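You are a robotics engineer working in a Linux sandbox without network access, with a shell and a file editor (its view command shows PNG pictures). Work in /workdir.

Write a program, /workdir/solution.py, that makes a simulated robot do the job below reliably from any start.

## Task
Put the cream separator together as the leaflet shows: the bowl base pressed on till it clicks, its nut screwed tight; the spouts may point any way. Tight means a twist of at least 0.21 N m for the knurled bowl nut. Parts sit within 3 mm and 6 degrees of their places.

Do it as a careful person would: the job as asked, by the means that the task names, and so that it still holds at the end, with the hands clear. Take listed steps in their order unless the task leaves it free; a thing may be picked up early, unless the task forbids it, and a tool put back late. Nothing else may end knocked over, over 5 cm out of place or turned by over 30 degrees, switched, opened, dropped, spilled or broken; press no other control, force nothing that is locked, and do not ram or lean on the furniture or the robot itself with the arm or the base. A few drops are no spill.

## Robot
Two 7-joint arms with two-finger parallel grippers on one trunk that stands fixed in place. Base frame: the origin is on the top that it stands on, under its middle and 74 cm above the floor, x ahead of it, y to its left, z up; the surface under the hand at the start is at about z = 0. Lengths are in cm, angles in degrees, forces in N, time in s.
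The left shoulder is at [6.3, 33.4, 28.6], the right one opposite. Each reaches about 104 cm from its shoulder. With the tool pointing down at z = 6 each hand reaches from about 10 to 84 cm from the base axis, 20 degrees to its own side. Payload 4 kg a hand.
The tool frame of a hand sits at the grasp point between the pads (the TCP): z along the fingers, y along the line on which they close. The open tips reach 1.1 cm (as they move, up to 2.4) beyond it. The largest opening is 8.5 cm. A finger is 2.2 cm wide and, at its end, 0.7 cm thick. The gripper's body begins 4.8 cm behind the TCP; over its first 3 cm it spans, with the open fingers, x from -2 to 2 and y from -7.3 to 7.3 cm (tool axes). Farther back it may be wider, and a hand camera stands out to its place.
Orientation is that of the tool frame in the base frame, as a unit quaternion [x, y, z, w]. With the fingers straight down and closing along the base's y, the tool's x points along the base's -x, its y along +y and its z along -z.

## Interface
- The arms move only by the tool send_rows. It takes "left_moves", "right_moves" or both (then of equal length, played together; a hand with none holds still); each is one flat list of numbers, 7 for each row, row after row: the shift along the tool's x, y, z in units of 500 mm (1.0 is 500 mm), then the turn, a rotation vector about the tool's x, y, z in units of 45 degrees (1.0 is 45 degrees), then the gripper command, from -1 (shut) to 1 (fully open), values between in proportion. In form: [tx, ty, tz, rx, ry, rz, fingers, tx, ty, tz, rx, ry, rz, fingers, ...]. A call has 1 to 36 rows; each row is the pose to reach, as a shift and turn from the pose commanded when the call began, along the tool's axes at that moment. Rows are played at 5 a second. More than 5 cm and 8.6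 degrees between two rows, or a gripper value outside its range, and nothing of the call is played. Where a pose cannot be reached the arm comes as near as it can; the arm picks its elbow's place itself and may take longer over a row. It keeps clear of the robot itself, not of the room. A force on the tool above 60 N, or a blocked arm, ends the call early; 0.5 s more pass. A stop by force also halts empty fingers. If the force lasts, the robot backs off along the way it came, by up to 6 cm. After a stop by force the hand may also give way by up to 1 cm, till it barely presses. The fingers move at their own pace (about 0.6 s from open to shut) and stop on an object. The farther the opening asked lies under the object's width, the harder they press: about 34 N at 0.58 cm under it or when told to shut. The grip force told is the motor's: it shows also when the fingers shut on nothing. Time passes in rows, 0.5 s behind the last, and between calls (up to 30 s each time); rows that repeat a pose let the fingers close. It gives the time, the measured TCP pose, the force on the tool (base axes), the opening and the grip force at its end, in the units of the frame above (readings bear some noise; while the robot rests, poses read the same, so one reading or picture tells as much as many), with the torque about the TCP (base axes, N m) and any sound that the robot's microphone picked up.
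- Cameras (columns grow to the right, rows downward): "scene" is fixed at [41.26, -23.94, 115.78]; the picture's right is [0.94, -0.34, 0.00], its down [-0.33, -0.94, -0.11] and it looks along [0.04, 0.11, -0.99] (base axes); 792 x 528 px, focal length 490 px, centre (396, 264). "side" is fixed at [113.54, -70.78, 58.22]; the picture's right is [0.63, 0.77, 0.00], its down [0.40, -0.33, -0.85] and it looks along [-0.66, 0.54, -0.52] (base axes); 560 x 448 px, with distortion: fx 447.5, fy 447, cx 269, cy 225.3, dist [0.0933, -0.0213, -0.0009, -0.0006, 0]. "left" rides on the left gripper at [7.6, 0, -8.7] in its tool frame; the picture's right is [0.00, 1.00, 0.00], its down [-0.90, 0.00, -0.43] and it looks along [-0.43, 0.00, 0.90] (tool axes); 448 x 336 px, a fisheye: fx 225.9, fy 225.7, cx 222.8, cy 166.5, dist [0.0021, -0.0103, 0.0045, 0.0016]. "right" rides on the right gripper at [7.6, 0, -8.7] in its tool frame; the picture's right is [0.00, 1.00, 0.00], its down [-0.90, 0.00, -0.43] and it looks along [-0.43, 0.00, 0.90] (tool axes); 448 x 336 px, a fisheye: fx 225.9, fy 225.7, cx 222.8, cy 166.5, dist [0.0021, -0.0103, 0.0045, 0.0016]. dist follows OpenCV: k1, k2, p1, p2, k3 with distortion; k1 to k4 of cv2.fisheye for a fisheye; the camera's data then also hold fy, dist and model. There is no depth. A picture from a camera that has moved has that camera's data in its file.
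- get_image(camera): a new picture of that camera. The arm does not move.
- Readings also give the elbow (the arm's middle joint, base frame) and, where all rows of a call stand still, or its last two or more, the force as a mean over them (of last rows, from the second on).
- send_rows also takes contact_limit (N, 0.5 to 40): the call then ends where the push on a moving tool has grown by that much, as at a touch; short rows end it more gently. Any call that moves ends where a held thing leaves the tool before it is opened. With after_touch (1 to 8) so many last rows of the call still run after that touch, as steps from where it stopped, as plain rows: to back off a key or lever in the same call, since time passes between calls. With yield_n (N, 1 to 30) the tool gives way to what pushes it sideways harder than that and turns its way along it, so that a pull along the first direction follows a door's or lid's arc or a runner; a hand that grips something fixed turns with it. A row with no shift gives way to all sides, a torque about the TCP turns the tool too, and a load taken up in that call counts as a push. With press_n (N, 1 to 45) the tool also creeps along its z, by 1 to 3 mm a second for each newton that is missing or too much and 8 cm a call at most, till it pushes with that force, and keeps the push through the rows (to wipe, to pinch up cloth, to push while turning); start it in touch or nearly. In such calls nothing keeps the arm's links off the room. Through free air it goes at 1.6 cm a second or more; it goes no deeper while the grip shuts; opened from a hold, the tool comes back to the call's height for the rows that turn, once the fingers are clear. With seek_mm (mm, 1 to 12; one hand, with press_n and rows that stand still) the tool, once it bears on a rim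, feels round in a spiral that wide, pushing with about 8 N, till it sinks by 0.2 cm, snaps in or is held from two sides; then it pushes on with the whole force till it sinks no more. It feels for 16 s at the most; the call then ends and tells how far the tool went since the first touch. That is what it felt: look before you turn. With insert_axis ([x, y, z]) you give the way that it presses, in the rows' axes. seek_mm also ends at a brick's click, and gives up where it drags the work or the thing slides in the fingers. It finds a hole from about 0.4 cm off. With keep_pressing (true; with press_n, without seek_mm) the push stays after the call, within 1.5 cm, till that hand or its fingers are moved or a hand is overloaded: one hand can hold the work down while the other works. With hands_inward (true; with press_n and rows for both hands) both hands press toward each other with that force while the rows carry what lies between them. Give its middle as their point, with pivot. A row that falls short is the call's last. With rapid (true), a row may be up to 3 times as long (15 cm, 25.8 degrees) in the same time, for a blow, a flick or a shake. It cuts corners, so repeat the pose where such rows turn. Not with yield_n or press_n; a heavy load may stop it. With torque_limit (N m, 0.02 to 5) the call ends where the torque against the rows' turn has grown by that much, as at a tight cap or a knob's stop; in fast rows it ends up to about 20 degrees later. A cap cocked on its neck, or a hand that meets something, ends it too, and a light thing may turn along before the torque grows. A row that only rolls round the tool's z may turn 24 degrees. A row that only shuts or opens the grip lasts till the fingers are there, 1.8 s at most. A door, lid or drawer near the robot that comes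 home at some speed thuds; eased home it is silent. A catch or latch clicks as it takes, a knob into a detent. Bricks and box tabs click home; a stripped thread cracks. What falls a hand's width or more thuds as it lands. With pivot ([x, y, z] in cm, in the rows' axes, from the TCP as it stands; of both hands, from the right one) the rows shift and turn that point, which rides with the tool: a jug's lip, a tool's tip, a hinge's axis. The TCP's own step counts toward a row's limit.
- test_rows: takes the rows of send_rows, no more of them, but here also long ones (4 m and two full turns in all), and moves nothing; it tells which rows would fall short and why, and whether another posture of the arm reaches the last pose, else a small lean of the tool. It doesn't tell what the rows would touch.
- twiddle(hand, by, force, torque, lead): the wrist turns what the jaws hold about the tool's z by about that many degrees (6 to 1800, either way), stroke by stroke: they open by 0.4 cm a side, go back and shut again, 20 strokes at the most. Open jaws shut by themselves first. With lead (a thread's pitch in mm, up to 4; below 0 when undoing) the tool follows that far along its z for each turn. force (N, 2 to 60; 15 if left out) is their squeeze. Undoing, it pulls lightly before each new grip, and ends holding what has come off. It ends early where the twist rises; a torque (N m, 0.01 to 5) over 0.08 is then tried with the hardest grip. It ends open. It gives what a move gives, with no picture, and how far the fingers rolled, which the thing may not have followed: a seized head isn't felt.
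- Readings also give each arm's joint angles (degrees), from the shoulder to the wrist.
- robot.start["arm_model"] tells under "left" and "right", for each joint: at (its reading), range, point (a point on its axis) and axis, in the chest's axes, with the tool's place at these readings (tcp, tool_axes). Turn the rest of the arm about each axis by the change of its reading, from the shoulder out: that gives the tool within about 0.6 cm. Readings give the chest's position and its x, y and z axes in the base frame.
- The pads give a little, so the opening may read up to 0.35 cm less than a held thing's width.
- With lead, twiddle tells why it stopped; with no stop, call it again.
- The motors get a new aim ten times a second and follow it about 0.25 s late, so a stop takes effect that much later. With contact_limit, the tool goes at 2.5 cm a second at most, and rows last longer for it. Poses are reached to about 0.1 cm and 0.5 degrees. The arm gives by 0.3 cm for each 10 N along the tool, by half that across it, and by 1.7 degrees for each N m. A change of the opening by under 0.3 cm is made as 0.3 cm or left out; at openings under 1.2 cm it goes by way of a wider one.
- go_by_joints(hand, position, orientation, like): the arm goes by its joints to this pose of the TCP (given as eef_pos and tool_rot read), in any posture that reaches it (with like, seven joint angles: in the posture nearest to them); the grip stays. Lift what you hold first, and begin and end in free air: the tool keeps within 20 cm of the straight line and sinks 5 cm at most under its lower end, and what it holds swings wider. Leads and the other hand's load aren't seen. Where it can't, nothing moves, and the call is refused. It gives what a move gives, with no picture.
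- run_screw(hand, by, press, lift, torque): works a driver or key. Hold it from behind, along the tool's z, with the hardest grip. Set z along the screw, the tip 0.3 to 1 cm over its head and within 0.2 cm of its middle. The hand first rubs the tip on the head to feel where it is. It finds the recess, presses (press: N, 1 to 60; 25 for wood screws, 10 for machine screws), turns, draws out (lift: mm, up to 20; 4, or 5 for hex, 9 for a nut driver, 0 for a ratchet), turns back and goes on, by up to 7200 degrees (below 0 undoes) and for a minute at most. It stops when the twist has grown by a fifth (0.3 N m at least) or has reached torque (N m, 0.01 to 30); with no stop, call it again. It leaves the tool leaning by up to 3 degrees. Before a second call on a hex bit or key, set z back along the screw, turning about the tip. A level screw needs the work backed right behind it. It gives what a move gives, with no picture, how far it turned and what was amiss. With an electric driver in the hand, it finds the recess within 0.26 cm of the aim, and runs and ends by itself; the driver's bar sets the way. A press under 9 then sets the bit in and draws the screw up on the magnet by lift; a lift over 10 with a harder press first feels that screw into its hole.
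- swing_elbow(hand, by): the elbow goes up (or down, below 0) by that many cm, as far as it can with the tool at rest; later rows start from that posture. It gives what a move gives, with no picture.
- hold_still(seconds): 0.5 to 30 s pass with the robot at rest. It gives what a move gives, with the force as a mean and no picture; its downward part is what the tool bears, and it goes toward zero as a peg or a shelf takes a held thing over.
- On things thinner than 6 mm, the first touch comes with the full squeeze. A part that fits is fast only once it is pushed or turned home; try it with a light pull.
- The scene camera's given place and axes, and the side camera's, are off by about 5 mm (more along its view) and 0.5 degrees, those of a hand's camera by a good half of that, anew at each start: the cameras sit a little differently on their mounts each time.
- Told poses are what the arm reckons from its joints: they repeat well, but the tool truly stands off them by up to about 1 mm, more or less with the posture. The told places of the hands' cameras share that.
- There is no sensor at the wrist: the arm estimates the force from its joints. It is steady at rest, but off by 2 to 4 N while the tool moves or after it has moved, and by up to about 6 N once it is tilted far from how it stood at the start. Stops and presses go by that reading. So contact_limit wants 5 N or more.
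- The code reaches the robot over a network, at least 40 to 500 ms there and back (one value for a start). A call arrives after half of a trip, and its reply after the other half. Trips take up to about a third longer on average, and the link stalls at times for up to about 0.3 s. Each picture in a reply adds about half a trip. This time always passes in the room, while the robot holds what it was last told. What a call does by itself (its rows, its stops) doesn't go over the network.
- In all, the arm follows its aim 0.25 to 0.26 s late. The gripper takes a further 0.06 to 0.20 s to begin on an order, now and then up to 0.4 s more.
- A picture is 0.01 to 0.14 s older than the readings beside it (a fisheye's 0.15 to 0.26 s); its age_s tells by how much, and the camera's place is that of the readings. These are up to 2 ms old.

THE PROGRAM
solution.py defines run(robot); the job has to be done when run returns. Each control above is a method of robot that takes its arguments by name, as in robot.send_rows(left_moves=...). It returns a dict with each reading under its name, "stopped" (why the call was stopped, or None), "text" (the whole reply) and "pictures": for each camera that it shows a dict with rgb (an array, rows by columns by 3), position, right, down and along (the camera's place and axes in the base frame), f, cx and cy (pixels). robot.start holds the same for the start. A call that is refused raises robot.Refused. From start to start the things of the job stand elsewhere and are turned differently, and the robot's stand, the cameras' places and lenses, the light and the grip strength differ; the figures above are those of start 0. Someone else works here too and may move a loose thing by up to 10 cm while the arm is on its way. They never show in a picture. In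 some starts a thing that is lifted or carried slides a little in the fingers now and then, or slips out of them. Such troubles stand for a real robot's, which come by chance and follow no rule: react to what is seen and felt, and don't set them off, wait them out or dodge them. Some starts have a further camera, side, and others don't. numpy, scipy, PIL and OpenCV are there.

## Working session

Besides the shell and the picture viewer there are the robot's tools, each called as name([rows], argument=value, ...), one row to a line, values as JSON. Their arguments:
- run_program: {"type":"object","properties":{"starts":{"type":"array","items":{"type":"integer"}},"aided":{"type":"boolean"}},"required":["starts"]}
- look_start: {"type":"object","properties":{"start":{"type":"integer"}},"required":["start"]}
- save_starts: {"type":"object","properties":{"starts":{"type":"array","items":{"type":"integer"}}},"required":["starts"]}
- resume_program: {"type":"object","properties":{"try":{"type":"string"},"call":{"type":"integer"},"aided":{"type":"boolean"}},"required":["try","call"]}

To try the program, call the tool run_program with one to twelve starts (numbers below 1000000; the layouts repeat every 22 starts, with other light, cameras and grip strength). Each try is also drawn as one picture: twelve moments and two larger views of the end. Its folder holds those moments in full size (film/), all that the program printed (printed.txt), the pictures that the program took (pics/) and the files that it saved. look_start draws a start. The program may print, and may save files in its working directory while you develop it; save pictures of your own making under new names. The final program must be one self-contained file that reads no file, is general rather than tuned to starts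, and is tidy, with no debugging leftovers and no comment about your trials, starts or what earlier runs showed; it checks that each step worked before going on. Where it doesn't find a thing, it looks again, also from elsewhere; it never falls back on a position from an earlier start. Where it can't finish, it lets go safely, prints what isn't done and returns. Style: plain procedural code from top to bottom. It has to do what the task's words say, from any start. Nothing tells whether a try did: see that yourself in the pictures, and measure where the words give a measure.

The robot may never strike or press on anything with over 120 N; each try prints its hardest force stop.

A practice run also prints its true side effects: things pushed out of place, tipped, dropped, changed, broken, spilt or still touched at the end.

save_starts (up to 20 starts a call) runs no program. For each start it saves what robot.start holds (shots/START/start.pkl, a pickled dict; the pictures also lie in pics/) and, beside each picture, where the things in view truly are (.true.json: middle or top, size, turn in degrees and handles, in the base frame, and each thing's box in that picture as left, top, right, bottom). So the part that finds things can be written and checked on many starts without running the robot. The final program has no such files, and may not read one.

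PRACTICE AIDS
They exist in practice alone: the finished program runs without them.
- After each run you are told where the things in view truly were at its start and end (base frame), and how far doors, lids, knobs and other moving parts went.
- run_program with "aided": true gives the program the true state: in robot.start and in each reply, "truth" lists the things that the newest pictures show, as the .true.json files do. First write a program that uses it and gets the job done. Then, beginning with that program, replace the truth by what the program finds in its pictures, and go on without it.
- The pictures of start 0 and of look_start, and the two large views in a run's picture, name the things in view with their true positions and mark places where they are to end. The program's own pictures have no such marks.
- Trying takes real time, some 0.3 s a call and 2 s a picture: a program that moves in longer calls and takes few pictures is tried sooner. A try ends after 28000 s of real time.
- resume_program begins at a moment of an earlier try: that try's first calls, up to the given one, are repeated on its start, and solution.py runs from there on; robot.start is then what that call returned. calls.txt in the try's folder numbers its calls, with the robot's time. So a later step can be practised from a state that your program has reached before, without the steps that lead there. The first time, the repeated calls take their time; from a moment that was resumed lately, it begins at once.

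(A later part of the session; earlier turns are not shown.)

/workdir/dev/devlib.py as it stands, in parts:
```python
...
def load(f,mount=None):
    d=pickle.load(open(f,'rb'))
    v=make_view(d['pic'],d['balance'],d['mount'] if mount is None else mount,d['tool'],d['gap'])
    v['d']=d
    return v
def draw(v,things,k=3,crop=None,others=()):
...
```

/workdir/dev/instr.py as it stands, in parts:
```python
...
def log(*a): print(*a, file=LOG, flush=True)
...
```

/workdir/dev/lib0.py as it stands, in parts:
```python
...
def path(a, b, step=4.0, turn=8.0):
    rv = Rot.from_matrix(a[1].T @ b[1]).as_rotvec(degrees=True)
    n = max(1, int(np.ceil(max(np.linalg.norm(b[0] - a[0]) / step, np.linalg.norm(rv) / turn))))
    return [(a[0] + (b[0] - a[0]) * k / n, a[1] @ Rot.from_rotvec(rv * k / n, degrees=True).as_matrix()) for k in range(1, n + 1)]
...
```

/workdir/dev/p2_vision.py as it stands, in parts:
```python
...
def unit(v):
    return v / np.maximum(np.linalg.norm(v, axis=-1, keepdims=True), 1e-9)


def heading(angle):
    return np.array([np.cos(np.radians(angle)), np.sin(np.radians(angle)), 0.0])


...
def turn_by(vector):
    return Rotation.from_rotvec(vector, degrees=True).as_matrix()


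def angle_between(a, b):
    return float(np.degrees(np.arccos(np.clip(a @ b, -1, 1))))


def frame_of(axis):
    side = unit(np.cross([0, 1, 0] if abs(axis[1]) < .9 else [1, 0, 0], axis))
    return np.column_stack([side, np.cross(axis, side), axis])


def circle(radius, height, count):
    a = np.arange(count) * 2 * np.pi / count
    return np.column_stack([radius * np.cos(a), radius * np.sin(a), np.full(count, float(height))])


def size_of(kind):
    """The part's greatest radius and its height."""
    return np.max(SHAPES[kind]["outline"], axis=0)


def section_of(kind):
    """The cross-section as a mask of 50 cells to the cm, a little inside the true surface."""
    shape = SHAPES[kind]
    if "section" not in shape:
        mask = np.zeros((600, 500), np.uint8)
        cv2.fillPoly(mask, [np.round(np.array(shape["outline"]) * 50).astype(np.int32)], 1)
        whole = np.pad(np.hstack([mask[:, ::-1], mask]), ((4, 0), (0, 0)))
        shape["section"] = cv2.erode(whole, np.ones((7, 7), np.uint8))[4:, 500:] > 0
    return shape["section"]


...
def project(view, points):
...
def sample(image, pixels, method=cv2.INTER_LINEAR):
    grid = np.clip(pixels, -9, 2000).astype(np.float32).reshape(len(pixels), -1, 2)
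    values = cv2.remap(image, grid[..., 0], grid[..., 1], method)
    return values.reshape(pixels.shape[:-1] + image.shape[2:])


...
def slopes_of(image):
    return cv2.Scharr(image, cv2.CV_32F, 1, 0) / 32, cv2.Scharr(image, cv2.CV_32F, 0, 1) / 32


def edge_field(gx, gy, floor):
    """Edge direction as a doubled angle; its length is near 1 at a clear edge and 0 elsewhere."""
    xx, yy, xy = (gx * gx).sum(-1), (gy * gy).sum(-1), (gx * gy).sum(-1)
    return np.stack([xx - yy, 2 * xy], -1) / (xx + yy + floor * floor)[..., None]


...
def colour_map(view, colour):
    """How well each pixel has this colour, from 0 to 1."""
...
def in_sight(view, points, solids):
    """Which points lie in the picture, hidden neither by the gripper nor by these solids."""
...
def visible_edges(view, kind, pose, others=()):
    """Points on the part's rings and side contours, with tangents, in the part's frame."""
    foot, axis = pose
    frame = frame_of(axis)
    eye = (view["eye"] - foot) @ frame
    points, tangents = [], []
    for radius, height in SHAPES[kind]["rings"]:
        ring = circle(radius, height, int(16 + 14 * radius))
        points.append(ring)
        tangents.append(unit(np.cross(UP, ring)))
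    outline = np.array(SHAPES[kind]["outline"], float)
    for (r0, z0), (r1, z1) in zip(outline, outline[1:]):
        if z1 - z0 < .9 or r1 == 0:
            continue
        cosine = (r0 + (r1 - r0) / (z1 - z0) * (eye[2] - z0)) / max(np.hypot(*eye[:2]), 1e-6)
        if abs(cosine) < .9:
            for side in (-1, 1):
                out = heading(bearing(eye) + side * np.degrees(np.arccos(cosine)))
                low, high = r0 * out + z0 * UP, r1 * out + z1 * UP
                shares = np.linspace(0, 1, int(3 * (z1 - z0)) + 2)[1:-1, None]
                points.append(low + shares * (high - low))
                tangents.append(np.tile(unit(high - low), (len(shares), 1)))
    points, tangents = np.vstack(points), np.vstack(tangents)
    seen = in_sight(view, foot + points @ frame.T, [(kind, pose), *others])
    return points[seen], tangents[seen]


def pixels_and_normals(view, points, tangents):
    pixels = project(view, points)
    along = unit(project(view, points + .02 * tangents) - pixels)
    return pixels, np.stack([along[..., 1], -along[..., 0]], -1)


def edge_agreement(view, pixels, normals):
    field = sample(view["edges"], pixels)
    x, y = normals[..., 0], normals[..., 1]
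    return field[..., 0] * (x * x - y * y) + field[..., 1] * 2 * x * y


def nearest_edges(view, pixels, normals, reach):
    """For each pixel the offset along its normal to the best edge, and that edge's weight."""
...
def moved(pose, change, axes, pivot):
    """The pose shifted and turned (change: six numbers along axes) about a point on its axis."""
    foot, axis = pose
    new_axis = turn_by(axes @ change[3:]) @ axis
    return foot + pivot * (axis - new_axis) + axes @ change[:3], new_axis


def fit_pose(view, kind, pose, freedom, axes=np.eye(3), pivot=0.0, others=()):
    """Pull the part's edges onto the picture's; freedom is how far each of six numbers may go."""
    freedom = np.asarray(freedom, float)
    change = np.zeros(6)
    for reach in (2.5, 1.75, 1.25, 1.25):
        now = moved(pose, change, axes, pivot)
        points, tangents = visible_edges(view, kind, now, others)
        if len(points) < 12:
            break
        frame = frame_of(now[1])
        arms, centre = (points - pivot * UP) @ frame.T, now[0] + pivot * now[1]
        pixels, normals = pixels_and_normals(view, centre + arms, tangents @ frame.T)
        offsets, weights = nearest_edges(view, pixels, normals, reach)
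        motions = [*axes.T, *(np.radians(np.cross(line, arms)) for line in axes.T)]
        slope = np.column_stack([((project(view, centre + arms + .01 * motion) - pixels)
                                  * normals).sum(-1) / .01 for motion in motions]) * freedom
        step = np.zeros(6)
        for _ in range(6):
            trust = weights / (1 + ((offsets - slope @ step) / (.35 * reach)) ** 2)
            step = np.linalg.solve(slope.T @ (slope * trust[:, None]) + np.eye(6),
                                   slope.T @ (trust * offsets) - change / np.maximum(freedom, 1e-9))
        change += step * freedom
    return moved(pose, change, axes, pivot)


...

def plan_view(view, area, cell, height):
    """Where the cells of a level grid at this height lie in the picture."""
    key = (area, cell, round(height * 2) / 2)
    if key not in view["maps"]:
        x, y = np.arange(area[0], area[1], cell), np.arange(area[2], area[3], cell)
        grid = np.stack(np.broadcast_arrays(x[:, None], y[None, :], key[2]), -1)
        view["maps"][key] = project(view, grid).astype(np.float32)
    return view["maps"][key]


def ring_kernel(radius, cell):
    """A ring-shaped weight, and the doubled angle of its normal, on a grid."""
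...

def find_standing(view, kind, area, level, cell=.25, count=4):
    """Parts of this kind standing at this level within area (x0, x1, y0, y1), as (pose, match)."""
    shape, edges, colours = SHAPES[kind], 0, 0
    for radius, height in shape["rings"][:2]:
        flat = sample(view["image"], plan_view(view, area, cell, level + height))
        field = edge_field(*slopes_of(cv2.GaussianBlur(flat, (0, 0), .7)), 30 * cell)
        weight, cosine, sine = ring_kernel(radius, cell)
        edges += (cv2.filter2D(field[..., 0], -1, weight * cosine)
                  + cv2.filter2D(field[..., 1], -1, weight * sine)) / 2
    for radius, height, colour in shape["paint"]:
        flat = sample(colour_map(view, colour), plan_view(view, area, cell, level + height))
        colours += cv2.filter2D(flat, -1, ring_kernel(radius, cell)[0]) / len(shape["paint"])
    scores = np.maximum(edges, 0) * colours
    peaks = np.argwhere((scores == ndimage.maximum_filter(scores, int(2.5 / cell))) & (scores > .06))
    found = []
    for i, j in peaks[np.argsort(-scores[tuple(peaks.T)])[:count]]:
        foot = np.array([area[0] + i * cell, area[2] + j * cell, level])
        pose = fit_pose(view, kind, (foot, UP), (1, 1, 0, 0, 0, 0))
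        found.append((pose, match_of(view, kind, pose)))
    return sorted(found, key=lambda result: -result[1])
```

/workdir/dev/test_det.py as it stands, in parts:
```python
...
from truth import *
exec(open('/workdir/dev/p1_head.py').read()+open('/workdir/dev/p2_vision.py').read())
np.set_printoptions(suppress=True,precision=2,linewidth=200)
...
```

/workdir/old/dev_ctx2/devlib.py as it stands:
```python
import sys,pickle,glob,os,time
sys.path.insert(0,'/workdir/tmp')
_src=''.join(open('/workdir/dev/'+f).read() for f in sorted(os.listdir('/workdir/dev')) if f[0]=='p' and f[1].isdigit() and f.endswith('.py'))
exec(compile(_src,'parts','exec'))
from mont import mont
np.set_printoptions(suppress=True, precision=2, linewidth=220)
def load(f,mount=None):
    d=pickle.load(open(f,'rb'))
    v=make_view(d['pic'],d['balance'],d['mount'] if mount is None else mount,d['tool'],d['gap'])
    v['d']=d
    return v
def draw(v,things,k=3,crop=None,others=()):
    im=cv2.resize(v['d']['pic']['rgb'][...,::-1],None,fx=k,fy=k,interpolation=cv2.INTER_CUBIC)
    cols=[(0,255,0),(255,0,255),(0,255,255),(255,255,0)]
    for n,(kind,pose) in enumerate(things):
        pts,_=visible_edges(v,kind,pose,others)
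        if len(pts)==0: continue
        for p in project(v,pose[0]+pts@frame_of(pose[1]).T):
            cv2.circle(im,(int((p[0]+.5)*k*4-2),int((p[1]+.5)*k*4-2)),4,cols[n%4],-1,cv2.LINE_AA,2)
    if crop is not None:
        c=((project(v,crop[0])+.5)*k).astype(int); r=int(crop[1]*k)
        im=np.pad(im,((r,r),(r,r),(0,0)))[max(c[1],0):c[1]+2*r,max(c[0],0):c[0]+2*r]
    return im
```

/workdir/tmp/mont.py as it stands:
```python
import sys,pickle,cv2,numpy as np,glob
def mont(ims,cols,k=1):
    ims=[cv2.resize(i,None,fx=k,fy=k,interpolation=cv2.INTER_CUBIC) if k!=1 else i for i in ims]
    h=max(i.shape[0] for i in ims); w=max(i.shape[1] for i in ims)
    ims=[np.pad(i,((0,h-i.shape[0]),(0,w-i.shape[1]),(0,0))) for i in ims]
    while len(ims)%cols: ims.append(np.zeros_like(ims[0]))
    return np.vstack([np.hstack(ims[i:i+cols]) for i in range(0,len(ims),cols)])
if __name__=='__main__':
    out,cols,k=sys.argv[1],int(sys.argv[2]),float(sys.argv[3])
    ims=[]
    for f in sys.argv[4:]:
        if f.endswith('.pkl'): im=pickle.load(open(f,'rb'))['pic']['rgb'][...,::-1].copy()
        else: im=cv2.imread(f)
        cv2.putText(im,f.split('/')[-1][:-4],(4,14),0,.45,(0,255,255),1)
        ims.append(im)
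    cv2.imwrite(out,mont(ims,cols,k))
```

View /workdir/tmp/a.png

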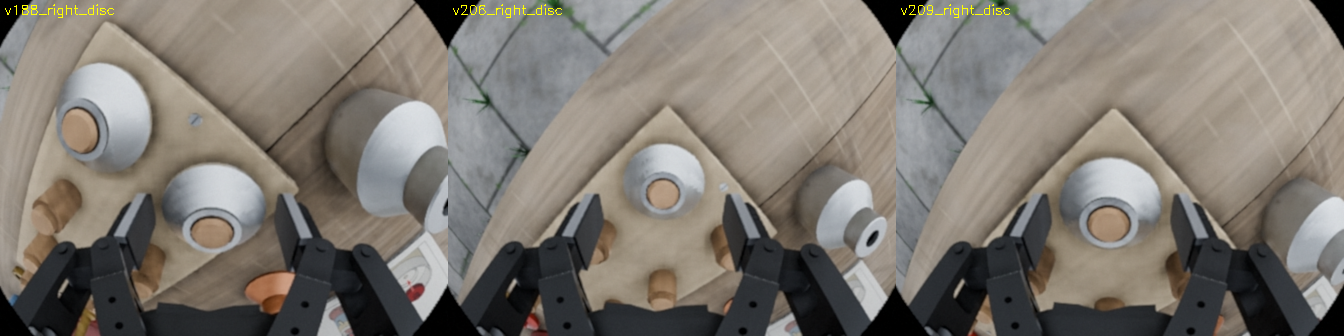

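```bash
cd /workdir; mkdir -p old/dev_ctx3; cp dev/p[0-9]_*.py dev/instr.py dev/e3.py dev/e4.py old/dev_ctx3/
cat > dev/p1_head.py <<'E'
"""Assemble the cream separator in the leaflet's order. Lengths in cm, angles in degrees.

Every part is a solid of revolution. Its pose is a pair (foot, axis): the middle of its
underside and the unit vector along which it stands.
"""
import cv2
import numpy as np
from scipy import ndimage
from scipy.optimize import least_squares
from scipy.spatial.transform import Rotation

UP = np.array([0.0, 0.0, 1.0])
HANDS = ("left", "right")

# outline: half the cross-section as (radius, height), anticlockwise; rings: the edges that show
# in a picture, the plainest from above first; under: those that show from below; paint:
# (radius, height, colour) on the surface, the main colour first.
SHAPES = {
    "housing": dict(
        outline=[(0, 0), (7.6, 0), (7.6, .6), (6.8, .6), (5.6, 5.6), (5.13, 5.6), (5.13, 6),
                 (.8, 6), (.8, 6.3), (.4, 6.3), (.4, 7.2), (0, 7.2)],
        rings=[(5.13, 5.97), (7.6, .6), (.8, 6.2)],
        paint=[(6.2, 3.1, "red"), (7.1, .6, "red"), (2.5, 6, "steel"), (4.5, 6, "steel")]),
    "base": dict(
        outline=[(0, 0), (3.8, 0), (3.8, 1.65), (3.53, 1.65), (3.53, 1.25), (.6, 1.25),
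                 (.6, 10.1), (0, 10.2)],
        rings=[(3.83, 1.65), (3.11, 1.28), (3.53, 1.62), (.58, 1.15), (.55, 10.08)],
        under=[(3.8, 0)],
        paint=[(1.5, 1.25, "steel"), (2.5, 1.25, "steel"), (3.3, 1.28, "gasket"), (2.5, 0, "steel")]),
    "distributor": dict(
        outline=[(.68, 1.2), (2.3, 0), (2.6, 0), (2.6, .33), (1.15, 1.4), (.95, 1.4), (.95, 6),
                 (.68, 6)],
        rings=[(2.59, .33), (.68, 6.05), (.95, 5.97)],
        under=[(2.6, 0), (.68, 1.2)],
        paint=[(1.6, 1.07, "brass"), (2.2, .63, "brass"), (.95, 3.5, "brass"), (1.5, .59, "brass"),
               (.2, 6, "dark")]),
    "disc": dict(
        outline=[(1.07, 1.6), (2.55, 0), (2.8, 0), (2.8, .32), (1.39, 1.72), (1.39, 1.93),
                 (1.07, 1.93)],
        rings=[(2.81, .32), (1.07, 1.93), (1.39, 1.93)],
        under=[(2.8, 0), (2.55, 0), (1.07, 1.6)],
        paint=[(1.8, 1.31, "steel"), (2.4, .72, "steel"), (1.6, 1.03, "steel"), (2.3, .27, "steel")]),
    "necked disc": dict(
        outline=[(1.03, 1.6), (2.55, 0), (2.8, 0), (2.8, .35), (1.28, 1.75), (1.28, 3.4),
                 (1.03, 3.4)],
        rings=[(2.8, .35), (1.02, 3.45), (1.3, 1.74), (1.26, 3.37)],
        under=[(2.8, 0), (2.55, 0), (1.03, 1.6)],
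        paint=[(1.7, 1.36, "copper"), (2.4, .72, "copper"), (1.28, 2.6, "copper"),
               (1.8, .79, "copper")]),
    "hood": dict(
        outline=[(.71, 7.3), (1.5, 7.3), (1.5, 5.8), (3.1, 4.1), (3.1, 0), (3.4, 0), (3.4, 4.18),
                 (1.79, 6), (1.79, 7.8), (.71, 7.8)],
        rings=[(3.41, 4.18), (.72, 7.83), (1.79, 7.75), (1.79, 6), (3.4, .05)],
        under=[(3.4, 0), (3.1, 0)],
        paint=[(1.25, 7.8, "steel"), (2.4, 5.31, "steel"), (3, 4.63, "steel"), (3.1, 1, "steel"),
               (.2, 7.8, "dark")]),
    "nut": dict(
        outline=[(.68, 0), (1.35, 0), (1.35, 1.2), (.68, 1.2)],
        rings=[(1.33, 1.16), (.69, 1.23), (1.36, .06)],
        under=[(1.33, .04), (.69, -.03), (1.36, 1.14)],
        paint=[(1.02, 1.2, "pale brass"), (1.35, .6, "pale brass"), (1.02, 0, "pale brass"),
               (.2, 1.2, "dark")]),
    "skim spout": dict(
        outline=[(5.2, 0), (5.6, 0), (5.6, 7.4), (5.2, 7.4), (5.2, 4.7), (4, 4.95), (4, 4.35),
                 (5.2, 4.2)],
        rings=[(5.62, 7.37), (5.18, 7.32), (4.03, 4.37), (5.6, .05)],
        paint=[(5.4, 7.4, "blue"), (4.6, 4.83, "blue"), (5.6, 3, "blue"), (5.2, 6, "blue")]),
    "cream spout": dict(
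        outline=[(2.62, .8), (4.8, .6), (4.8, 0), (5.1, 0), (5.1, .55), (5.62, .55), (5.62, 4.8),
                 (5.2, 4.8), (5.2, 1.05), (2.62, 1.1)],
        rings=[(5.63, 4.75), (2.63, 1.1), (5.18, 4.7), (5.63, .55)],
        paint=[(3.2, 1.09, "yellow"), (4.4, 1.07, "yellow"), (5.2, 3, "yellow")]),
    "float chamber": dict(
        outline=[(.35, 0), (5.1, 0), (5.1, .55), (5.62, .55), (5.62, 3.4), (5.2, 3.4), (5.2, .82),
                 (2.92, .82), (2.92, 1.45), (2.6, 1.45), (2.6, .82), (.35, .82)],
        rings=[(5.63, 3.35), (2.94, 1.45), (.37, .8), (5.18, 3.3), (5.63, .55)],
        paint=[(1.6, .82, "steel"), (4, .82, "steel"), (5.4, 3.4, "steel")]),
    "float": dict(
        outline=[(0, 0), (2.2, 0), (2.4, .25), (2.4, 1.15), (.68, 1.36), (.68, 2.3), (0, 2.3)],
        rings=[(2.41, 1.15), (.68, 2.28), (.68, 1.37), (2.39, .25)],
        under=[(2.39, .25), (2.41, 1.15)],
        paint=[(.3, 2.3, "red"), (1.2, 1.3, "red"), (2, 1.2, "red"), (1.2, 0, "red")]),
    "tank": dict(
        outline=[(.62, 0), (5.1, 0), (5.1, .55), (6, .55), (7.5, 3.4), (8.25, 7.1), (7.95, 7.1),
                 (7.2, 3.5), (5.7, .88), (1.2, .88), (1.2, 2), (.62, 2)],
        rings=[(8.25, 7.03), (1.21, 1.98), (.64, 1.98), (1.2, .88), (5.7, .88)],
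        paint=[(3, .88, "steel"), (5, .88, "steel"), (7.55, 5.2, "steel"), (.92, 2, "pale brass")]),
    "tap plug": dict(
        outline=[(0, 0), (.5, 0), (.5, 1.15), (1.02, 1.15), (1.02, 1.65), (.58, 2), (.58, 5.47),
                 (1.07, 5.47), (1.07, 7.05), (.8, 7.33), (0, 7.33)],
        rings=[(1.09, 7.06), (1.06, 5.47), (.8, 7.36), (1.01, 1.66), (.58, 2)],
        paint=[(.58, 2.6, "pale brass"), (.58, 3.6, "pale brass"), (.8, 1.83, "pale brass"),
               (.4, 7.33, "slate"), (1.07, 6.2, "slate")]),
    "pipe": dict(outline=[(0, 0), (1.5, 0), (1.5, 6.8), (0, 6.8)]),
    "peg": dict(outline=[(0, 0), (1.15, 0), (1.15, 4.2), (.9, 4.2), (.9, 5.1), (0, 5.1)]),
    "post": dict(outline=[(0, 0), (7, 0), (7, 39), (0, 39)]),
}
PIPE_HEIGHT = {"skim spout": 5.3, "cream spout": 2}
RACK_HEIGHT = {"disc": 2.62, "tap plug": 1.4}
BOARD_HEIGHT = 1.2

# Colours as stretches (from, to, width) in log(R/G), log(G/B), with grey at the origin.
WOOD = np.array([.115, .14])
COLOURS = {
    "steel": ((-.04, -.04), (.025, .04), .045),
    "slate": ((-.04, -.07), (.02, .02), .05),
    "brass": ((.14, .34), (.36, 1.3), .07),
    "pale brass": ((.11, .24), (.36, 1.2), .07),
    "yellow": ((.11, .33), (.2, 1.1), .07),
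    "copper": ((.33, .26), (.85, 1), .11),
    "red": ((.35, .05), (1.4, .35), .13),
    "gasket": ((.17, .01), (.8, .15), .08),
    "blue": ((-.14, -.1), (-1.2, -.6), .1),
}

# width: what the jaws hold; grip: how far over the part's foot; depth: how far the fingertips
# go beyond that; wall: the radius at which a wide part is held by its wall; seat: the foot's
# height in the finished separator; entry: the foot's height where it first meets a close fit.
PARTS = {
    "base": dict(width=1.2, grip=6.5, depth=1, seat=6.45, entry=7.2),
    "distributor": dict(width=1.9, grip=4.2, depth=1, seat=7.7, entry=15.5),
    "disc": dict(width=5.6, grip=.16, depth=1.05, seat=7.95, entry=15),
    "necked disc": dict(width=2.55, grip=2.7, depth=.8, seat=11.35, entry=15),
    "hood": dict(width=3.6, grip=7, depth=.75, seat=7.7, entry=13.5),
    "nut": dict(width=2.7, grip=.75, depth=.45, seat=15.5, entry=16.7),
    "skim spout": dict(width=.4, grip=6.4, depth=1, wall=5.4, seat=5.62, entry=8),
    "cream spout": dict(width=.4, grip=3.2, depth=1, wall=5.4, seat=12.42, entry=13.5),
    "float chamber": dict(width=.4, grip=2.2, depth=1, wall=5.4, seat=16.62, entry=17.3),
    "float": dict(width=1.35, grip=1.95, depth=.42, seat=17.5, entry=18.2),
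    "tank": dict(width=2.4, grip=1.6, depth=.5, seat=19.42, entry=20.2),
    "tap plug": dict(width=2.15, grip=6.2, depth=1, seat=20.4, entry=21.6),
}
DISCS, DISC_PITCH = 7, .5
ORDER = ["base", "distributor", *["disc"] * DISCS, "necked disc", "hood", "nut", "skim spout",
         "cream spout", "float chamber", "float", "tank", "tap plug"]
FULL_OPENING = 8.5
WHOLE_TABLE = (0, 95, -95, 95)
E
python3 - <<'E'
import re
s=open('/workdir/dev/p2_vision.py').read()
s=s.replace('''def section_of(kind):''','''def surface_points(kind, pose, step=1.0):
    """Points all over the part at this pose."""
    outline = np.array(SHAPES[kind]["outline"], float)
    rings = [circle(*(a + (b - a) * share), int(8 + 4 * a[0] / step)) for a, b in zip(outline, outline[1:])
             for share in np.linspace(0, 1, int(np.linalg.norm(b - a) / step) + 2)]
    return pose[0] + np.vstack(rings) @ frame_of(pose[1]).T


def paint_of(kind):
    """The part's coloured rings as (radius, height, colour, the surface's normal)."""
    shape = SHAPES[kind]
    if "spots" not in shape:
        starts = np.array(shape["outline"], float)
        spans = np.roll(starts, -1, 0) - starts
        shape["spots"] = []
        for radius, height, colour in shape["paint"]:
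            offsets = (radius, height) - starts
            shares = np.clip((offsets * spans).sum(1) / (spans ** 2).sum(1), 0, 1)
            dr, dz = unit(spans[np.argmin(np.linalg.norm(offsets - shares[:, None] * spans, axis=1))])
            shape["spots"].append((radius, height, colour, (0, 1) if colour == "dark" else (dz, -dr)))
    return shape["spots"]


def section_of(kind):''')
s=s.replace('''    for radius, height in SHAPES[kind]["rings"]:
        ring = circle''','''    shape = SHAPES[kind]
    for radius, height in shape.get("under", shape["rings"]) if eye[2] < 0 else shape["rings"]:
        ring = circle''')
s=s.replace('''    outline = np.array(SHAPES[kind]["outline"], float)
    for (r0, z0), (r1, z1) in zip''','''    outline = np.array(shape["outline"], float)
    for (r0, z0), (r1, z1) in zip''')
a=s.index('def fit_pose'); b=s.index('def plan_view')
s=s[:a]+'''def fit_pose(views, kind, pose, freedom, axes=np.eye(3), pivot=0.0, others=()):
    """Pull the part's edges onto the pictures'; freedom is how far each of six numbers may go."""
    freedom = np.asarray(freedom, float)
    change = np.zeros(6)
    for reach in (2.5, 1.75, 1.25, 1.25):
        now = moved(pose, change, axes, pivot)
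        frame, centre = frame_of(now[1]), now[0] + pivot * now[1]
        rows = []
        for view in views:
            points, tangents = visible_edges(view, kind, now, others)
            if len(points) < 12:
                continue
            arms = (points - pivot * UP) @ frame.T
            pixels, normals = pixels_and_normals(view, centre + arms, tangents @ frame.T)
            motions = [*axes.T, *(np.radians(np.cross(line, arms)) for line in axes.T)]
            slopes = [((project(view, centre + arms + .01 * motion) - pixels) * normals).sum(-1) / .01
                      for motion in motions]
            rows.append(np.column_stack([*slopes, *nearest_edges(view, pixels, normals, reach)]))
        if not rows:
            break
        rows = np.vstack(rows)
        slope, offsets, weights = rows[:, :6] * freedom, rows[:, 6], rows[:, 7]
        step = np.zeros(6)
        for _ in range(6):
            trust = weights / (1 + ((offsets - slope @ step) / (.35 * reach)) ** 2)
            step = np.linalg.solve(slope.T @ (slope * trust[:, None]) + np.eye(6),
                                   slope.T @ (trust * offsets) - change / np.maximum(freedom, 1e-9))
        change += step * freedom
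    return moved(pose, change, axes, pivot)


def match_of(views, kind, pose, others=()):
    """How well the pictures show the part at this pose, by edges and colours, from 0 to 1."""
    foot, frame = pose[0], frame_of(pose[1])
    edges, shares = [], {}
    for view in views:
        points, tangents = visible_edges(view, kind, pose, others)
        if len(points) < 20:
            continue
        pixels, normals = pixels_and_normals(view, foot + points @ frame.T, tangents @ frame.T)
        offsets, weights = nearest_edges(view, pixels, normals, 1.5)
        edges.extend(weights * np.exp(-.5 * (offsets / .9) ** 2))
        for radius, height, colour, normal in paint_of(kind):
            spots = foot + circle(radius, height, 20) @ frame.T
            facing = (unit(view["eye"] - spots) * (circle(*normal, 20) @ frame.T)).sum(1)
            spots = spots[facing > (.7 if colour == "dark" else .3)]
            if len(spots) > 3:
                seen = in_sight(view, spots, [(kind, pose), *others])
                match = sample(colour_map(view, colour), project(view, spots))
                shares.setdefault(colour, []).extend(match[seen])
    colours = [np.mean(match) for match in shares.values() if len(match) > 3]
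    if not colours:
        return 0.0
    return float(np.sqrt(np.mean(edges) * (np.mean(colours) + min(colours)) / 2))


def edge_scores(views, kind, pose, changes, axes=np.eye(3), pivot=0.0, others=()):
    """How well the part's edges lie on the pictures' after each of these changes of its pose."""
    frame = frame_of(pose[1])
    turns = turn_by(changes[:, 3:] @ axes.T).transpose(0, 2, 1)
    centres = pose[0] + pivot * pose[1] + changes[:, :3] @ axes.T
    scores = np.zeros(len(changes))
    for view in views:
        points, tangents = visible_edges(view, kind, pose, others)
        if len(points) >= 20:
            thin = slice(None, None, 1 + len(points) // 120)
            arms, tangents = (points[thin] - pivot * UP) @ frame.T, tangents[thin] @ frame.T
            pixels, normals = pixels_and_normals(view, centres[:, None] + arms @ turns, tangents @ turns)
            scores += edge_agreement(view, pixels, normals).mean(1)
    return scores


def changes_within(spans):
    ranges = [np.arange(-int(far / step), int(far / step) + 1) * step for far, step in spans]
    return np.stack(np.meshgrid(*ranges, indexing="ij"), -1)


def search_pose(views, kind, pose, spans, freedom, axes=np.eye(3), pivot=0.0, others=()):
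    """The best pose within spans (six pairs: how far, in what steps) of this one, and its match."""
    changes = changes_within(spans)
    flat = changes.reshape(-1, 6)
    scores = edge_scores(views, kind, pose, flat, axes, pivot, others).reshape(changes.shape[:-1])
    peaks = np.flatnonzero(scores == ndimage.maximum_filter(scores, 3))
    results = []
    for peak in peaks[np.argsort(-scores.ravel()[peaks])[:3]]:
        start = moved(pose, flat[peak], axes, pivot)
        fitted = fit_pose(views, kind, start, freedom, axes, pivot, others)
        results.append((fitted, match_of(views, kind, fitted, others)))
    return max(results, key=lambda result: result[1])


'''+s[b:]
a=s.index('def find_standing')
s=s[:a]+'''def find_standing(view, kind, area, level, cell=.25, count=4):
    """Parts of this kind standing at this level within area (x0, x1, y0, y1), as (pose, match)."""
    edges, colours = 0, []
    for radius, height in SHAPES[kind]["rings"][:2]:
        flat = sample(view["image"], plan_view(view, area, cell, level + height))
        field = edge_field(*slopes_of(cv2.GaussianBlur(flat, (0, 0), .7)), 30 * cell)
        weight, cosine, sine = ring_kernel(radius, cell)
        edges += (cv2.filter2D(field[..., 0], -1, weight * cosine)
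                  + cv2.filter2D(field[..., 1], -1, weight * sine)) / 2
    for radius, height, colour, normal in paint_of(kind):
        if normal[1] > -.1:
            flat = sample(colour_map(view, colour), plan_view(view, area, cell, level + height))
            colours.append(cv2.filter2D(flat, -1, ring_kernel(radius, cell)[0]))
    scores = np.maximum(edges, 0) * np.mean(colours, 0)
    peaks = np.argwhere((scores == ndimage.maximum_filter(scores, int(2.5 / cell))) & (scores > .06))
    found = []
    for i, j in peaks[np.argsort(-scores[tuple(peaks.T)])[:count]]:
        foot = np.array([area[0] + i * cell, area[2] + j * cell, level])
        pose = fit_pose([view], kind, (foot, UP), LEVEL)
        found.append((pose, match_of([view], kind, pose)))
    return sorted(found, key=lambda result: -result[1])


def coloured_places(views, kind, area, top, known, count):
    """Places in space where all views see the part's colour, apart from the known solids."""
    cell = .5
    spans = np.arange(area[0], area[1], cell), np.arange(area[2], area[3], cell), np.arange(.5, top, cell)
    grid = np.stack(np.meshgrid(*spans, indexing="ij"), -1)
    flat = grid.reshape(len(grid), -1, 3)
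    votes, voters = 0, 0
    for view in views:
        free = view["free"].copy()
        for other, pose in known:
            hull = cv2.convexHull(np.round(project(view, surface_points(other, pose, 2))).astype(np.int32))
            cv2.fillConvexPoly(free, hull, 0)
        colour = colour_map(view, SHAPES[kind]["paint"][0][2])
        pixels = project(view, flat)
        seen = sample(free, pixels)
        votes, voters = votes + seen * sample(colour, pixels), voters + seen
    solid = ((votes / np.maximum(voters, 2)) ** 4).reshape(grid.shape[:-1])
    density = ndimage.gaussian_filter(solid, min(size_of(kind)[0] / 2, 1.4) / cell, mode="constant")
    peaks = np.argwhere((density == ndimage.maximum_filter(density, 7)) & (density > .02))
    return grid[tuple(peaks[np.argsort(-density[tuple(peaks.T)])[:count]].T)]


def find_fallen(views, kind, place, known):
    """The part near this place, whichever way it lies, as (pose, match)."""
    pivot = size_of(kind)[1] * .45
    near = [(other, pose) for other, pose in known if np.hypot(*(pose[0] - place)[:2]) < 9 + size_of(other)[0]]
    shifts = changes_within([(1.25, .4)] * 2 + [(1.6, .5)] + [(0, 1)] * 3).reshape(-1, 6)
    guesses = []
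    for index, height in enumerate(np.linspace(1, -1, 100)):
        axis = np.sqrt(1 - height ** 2) * heading(137.5 * index) + height * UP
        pose = place - pivot * axis, axis
        scores = edge_scores(views, kind, pose, shifts)
        guesses.append((scores.max(), (pose[0] + shifts[np.argmax(scores), :3], axis)))
    results = []
    for _, pose in sorted(guesses, key=lambda guess: -guess[0])[:6]:
        for _ in range(3):
            pose = fit_pose(views, kind, pose, ANY_WAY, pivot=pivot, others=near)
        results.append((pose, match_of(views, kind, pose, near)))
    return max(results, key=lambda result: result[1])
'''
open('/workdir/dev/p2_vision.py','w').write(s)
h=open('/workdir/dev/p1_head.py').read()
h+='''
# How freely a fit may shift (cm) and turn (degrees) a pose, along and about three axes.
LEVEL, ANY_WAY = (1, 1, 0, 0, 0, 0), (1, 1, 1, 10, 10, 10)
'''
open('/workdir/dev/p1_head.py','w').write(h)
E
cat > tmp/t2.py <<'E'
import sys; sys.path.insert(0,'/workdir/dev')
from devlib import *
data=pickle.load(open('tmp/standing.pkl','rb'))
for kind,L in data.items():
    ms=[];fs=[];es=[]
    for f,m,e,rows,pose,err,z in L[:60]:
        if e<.3: continue
        v=load(f)
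        x,y=np.round(pose[0][:2])
        found=find_standing(v,kind,(x-20,x+20,y-20,y+20),pose[0][2],.2,6)
        ms.append(match_of([v],kind,pose))
        near=[r for r in found if np.linalg.norm(r[0][0]-pose[0])<1]
        es.append(np.linalg.norm(near[0][0][0]-pose[0]) if near else 9)
        tw=[t['pose'][0] for t in v['d']['loose'] if t['kind']==kind]+[pose[0]]
        fs.append(max([r[1] for r in found if min(np.linalg.norm(r[0][0]-t) for t in tw)>1.5],default=0))
    print(kind,len(ms),'match',np.percentile(ms,[0,10,50]),'false',np.percentile(fs,[50,90,100]),'err',np.percentile(es,[50,90,100]))
E
time python3 tmp/t2.py
```

```text
base 32 match [0.79 0.81 0.84] false [0.26 0.3  0.31] err [0. 0. 0.]
distributor 25 match [0.66 0.69 0.74] false [0.28 0.31 0.46] err [0.   0.   0.13]
disc 58 match [0.77 0.78 0.82] false [0.47 0.64 0.94] err [0.   0.   0.12]
necked disc 19 match [0.66 0.7  0.77] false [0.27 0.32 0.4 ] err [0. 0. 0.]
hood 32 match [0.66 0.77 0.85] false [0.38 0.46 0.56] err [0. 0. 0.]
nut 30 match [0.8  0.83 0.86] false [0.34 0.45 0.58] err [0.   0.   0.01]
skim spout 31 match [0.75 0.78 0.82] false [0.2  0.26 0.32] err [0. 0. 0.]
cream spout 29 match [0.59 0.77 0.84] false [0.23 0.28 0.33] err [0.   0.02 0.48]
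float chamber 33 match [0.81 0.85 0.88] false [0.38 0.47 0.61] err [0.  0.  0.3]
float 30 match [0.63 0.77 0.82] false [0.43 0.5  0.56] err [0.   0.   0.66]
tank 24 match [0.6  0.66 0.71] false [0.16 0.25 0.36] err [0.01 0.16 0.33]
tap plug 27 match [0.63 0.66 0.71] false [0.29 0.37 0.49] err [0. 0. 0.]
real	1m0.214s
user	0m57.995s
sys	0m0.635s
```

```bash
cd /workdir; cat > tmp/t4.py <<'E'
import sys,re; sys.path.insert(0,'/workdir/dev')
from devlib import *
want=sys.argv[1].split(',')
ims=[]
for s in map(int,sys.argv[2].split(',')):
    for line in open('runs/014_start%d/log.txt'%s):
        m=re.match(r'DROP (\d+) ([a-z ]+?)  h \d+ moved \[(.*?)\] tilt (\d+) \[(.*?)\] \[(.*?)\]',line)
        if not m or m[2].replace(' ','') not in want: continue
        n0,kind,tilt,centre=int(m[1]),m[2],int(m[4]),np.array(eval(m[6]))
        if centre[2]<-5 or (kind!='disc' and tilt<5): continue
        origin=centre[:2]-np.array(m[3].split(),float)
        fs=sorted(f for f in glob.glob('runs/014_start%d/v*_drop*.pkl'%s) if n0<int(f.split('/v')[1][:3])<=n0+12)[:3]
        views=[load(f) for f in fs]; d=views[0]['d']
        me=min(d['loose'],key=lambda t:np.linalg.norm(t['pose'][0][:2]-origin)+100*(t['kind']!=kind))
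        known=[(t['kind'],t['pose']) for t in d['stack']+d['loose'] if t is not me]
        t=time.time()
        x,y=np.round(origin)
        places=coloured_places(views,kind,(x-22,x+22,y-22,y+22),8,known,6)
        dist=np.linalg.norm(places-centre,axis=1)
        t1=time.time()-t
        if len(dist)==0 or dist.min()>3: print(s,n0,kind,tilt,centre,'NO PLACE',np.hypot(*(centre[:2]-origin)).round(1),dist); continue
        k=np.argmin(dist); t=time.time()
        pose,match=find_fallen(views,kind,places[k],known)
        mid=pose[0]+pose[1]*size_of(kind)[1]/2
        print(s,n0,kind,tilt,'rank',k,'off',places[k]-centre,'-> tilt %.0f'%angle_between(pose[1],UP),'err',mid-centre,'match %.2f'%match,'t %.1f %.1f'%(t1,time.time()-t),flush=True)
        im=draw(views[0],[(kind,pose)],k=3,crop=(centre,38)); cv2.putText(im,'%d/%d %d'%(s,n0,tilt),(2,12),0,.45,(0,0,255),1); ims.append(im)
cv2.imwrite('tmp/a.png',mont(ims,6))
E
time python3 tmp/t4.py disc,neckeddisc,tapplug 4,6,7
```

```text
4 82 disc 0 rank 4 off [-0.7  1.7 -1. ] -> tilt 1 err [ 0.02 -0.07  0.12] match 0.87 t 0.1 2.6
4 99 disc 42 rank 4 off [-1.3 -0.5  0.1] -> tilt 42 err [-0.02 -0.12 -0.15] match 0.79 t 0.1 3.0
4 116 disc 180 [ 58.8 -44.5   0.9] NO PLACE 29.9 [46.6  48.28 41.01 37.98 24.85 10.06]
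4 133 disc 148 rank 4 off [-0.3 -0.7  0.5] -> tilt 150 err [-0.03 -0.01 -0.45] match 0.73 t 0.1 3.0
4 153 disc 0 rank 4 off [ 0.7 -0.7  0.4] -> tilt 2 err [ 0.  -0.  -0.1] match 0.75 t 0.1 2.9
4 170 disc 43 rank 4 off [-0.5 -1.3  0.2] -> tilt 41 err [-0.06 -0.12 -0.1 ] match 0.67 t 0.1 3.0
4 187 necked disc 180 rank 0 off [-0.2 -0.2  1.3] -> tilt 177 err [ 0.07 -0.14  0.04] match 0.80 t 0.1 2.8
4 323 tap plug 89 rank 0 off [-1.7  0.3  0.4] -> tilt 121 err [-0.35 -0.18 -0.41] match 0.48 t 0.1 3.1
6 65 disc 41 rank 5 off [1.2 0.1 0.3] -> tilt 41 err [ 0.1  -0.05 -0.07] match 0.69 t 0.1 2.9
6 82 disc 180 [ 55.6 -43.3   0.9] NO PLACE 6.9 [12.52  7.02 14.04 21.98 23.79 18.98]
6 99 disc 0 rank 4 off [ 0.8 -0.8 -0.5] -> tilt 1 err [ 0.15 -0.12  0.08] match 0.72 t 0.1 3.0
6 116 disc 44 rank 4 off [ 1.  -0.5  0.2] -> tilt 43 err [ 0.11 -0.07 -0.07] match 0.62 t 0.1 2.8
6 133 disc 31 rank 4 off [0.6 1.  0.1] -> tilt 31 err [ 0.1  -0.09  0.11] match 0.76 t 0.1 2.6
6 150 disc 45 rank 5 off [1.  0.3 0.1] -> tilt 44 err [ 0.12 -0.03 -0.04] match 0.71 t 0.1 2.6
7 67 disc 180 rank 3 off [-0.2  0.2  1.1] -> tilt 177 err [ 0.08 -0.14  0.07] match 0.78 t 0.1 2.5
7 84 disc 46 rank 4 off [-0.7 -1.1  0.2] -> tilt 46 err [-0.01 -0.14 -0.07] match 0.64 t 0.1 2.6
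7 101 disc 148 rank 4 off [0.8 0.6 0.3] -> tilt 149 err [-0.08 -0.07 -0.11] match 0.66 t 0.1 3.0
7 118 disc 163 rank 5 off [-0.3  1.3  0. ] -> tilt 165 err [ 0.01 -0.15  0.04] match 0.79 t 0.1 2.8
7 135 disc 42 rank 5 off [-0.4 -1.   0.2] -> tilt 42 err [ 0.05 -0.15 -0.09] match 0.70 t 0.1 2.4
7 152 disc 41 rank 4 off [ 0.7 -1.   0.2] -> tilt 42 err [ 0.01 -0.11 -0.16] match 0.66 t 0.1 2.6
7 169 disc 0 rank 4 off [0.5 1.  1.1] -> tilt 0 err [ 0.08 -0.11  0.18] match 0.81 t 0.1 1.7
7 305 tap plug 110 rank 0 off [ 0.9 -0.3  0.4] -> tilt 106 err [ 0.26 -0.19  0.07] match 0.61 t 0.1 3.5
real	0m59.339s
user	0m57.615s
sys	0m0.389s
```

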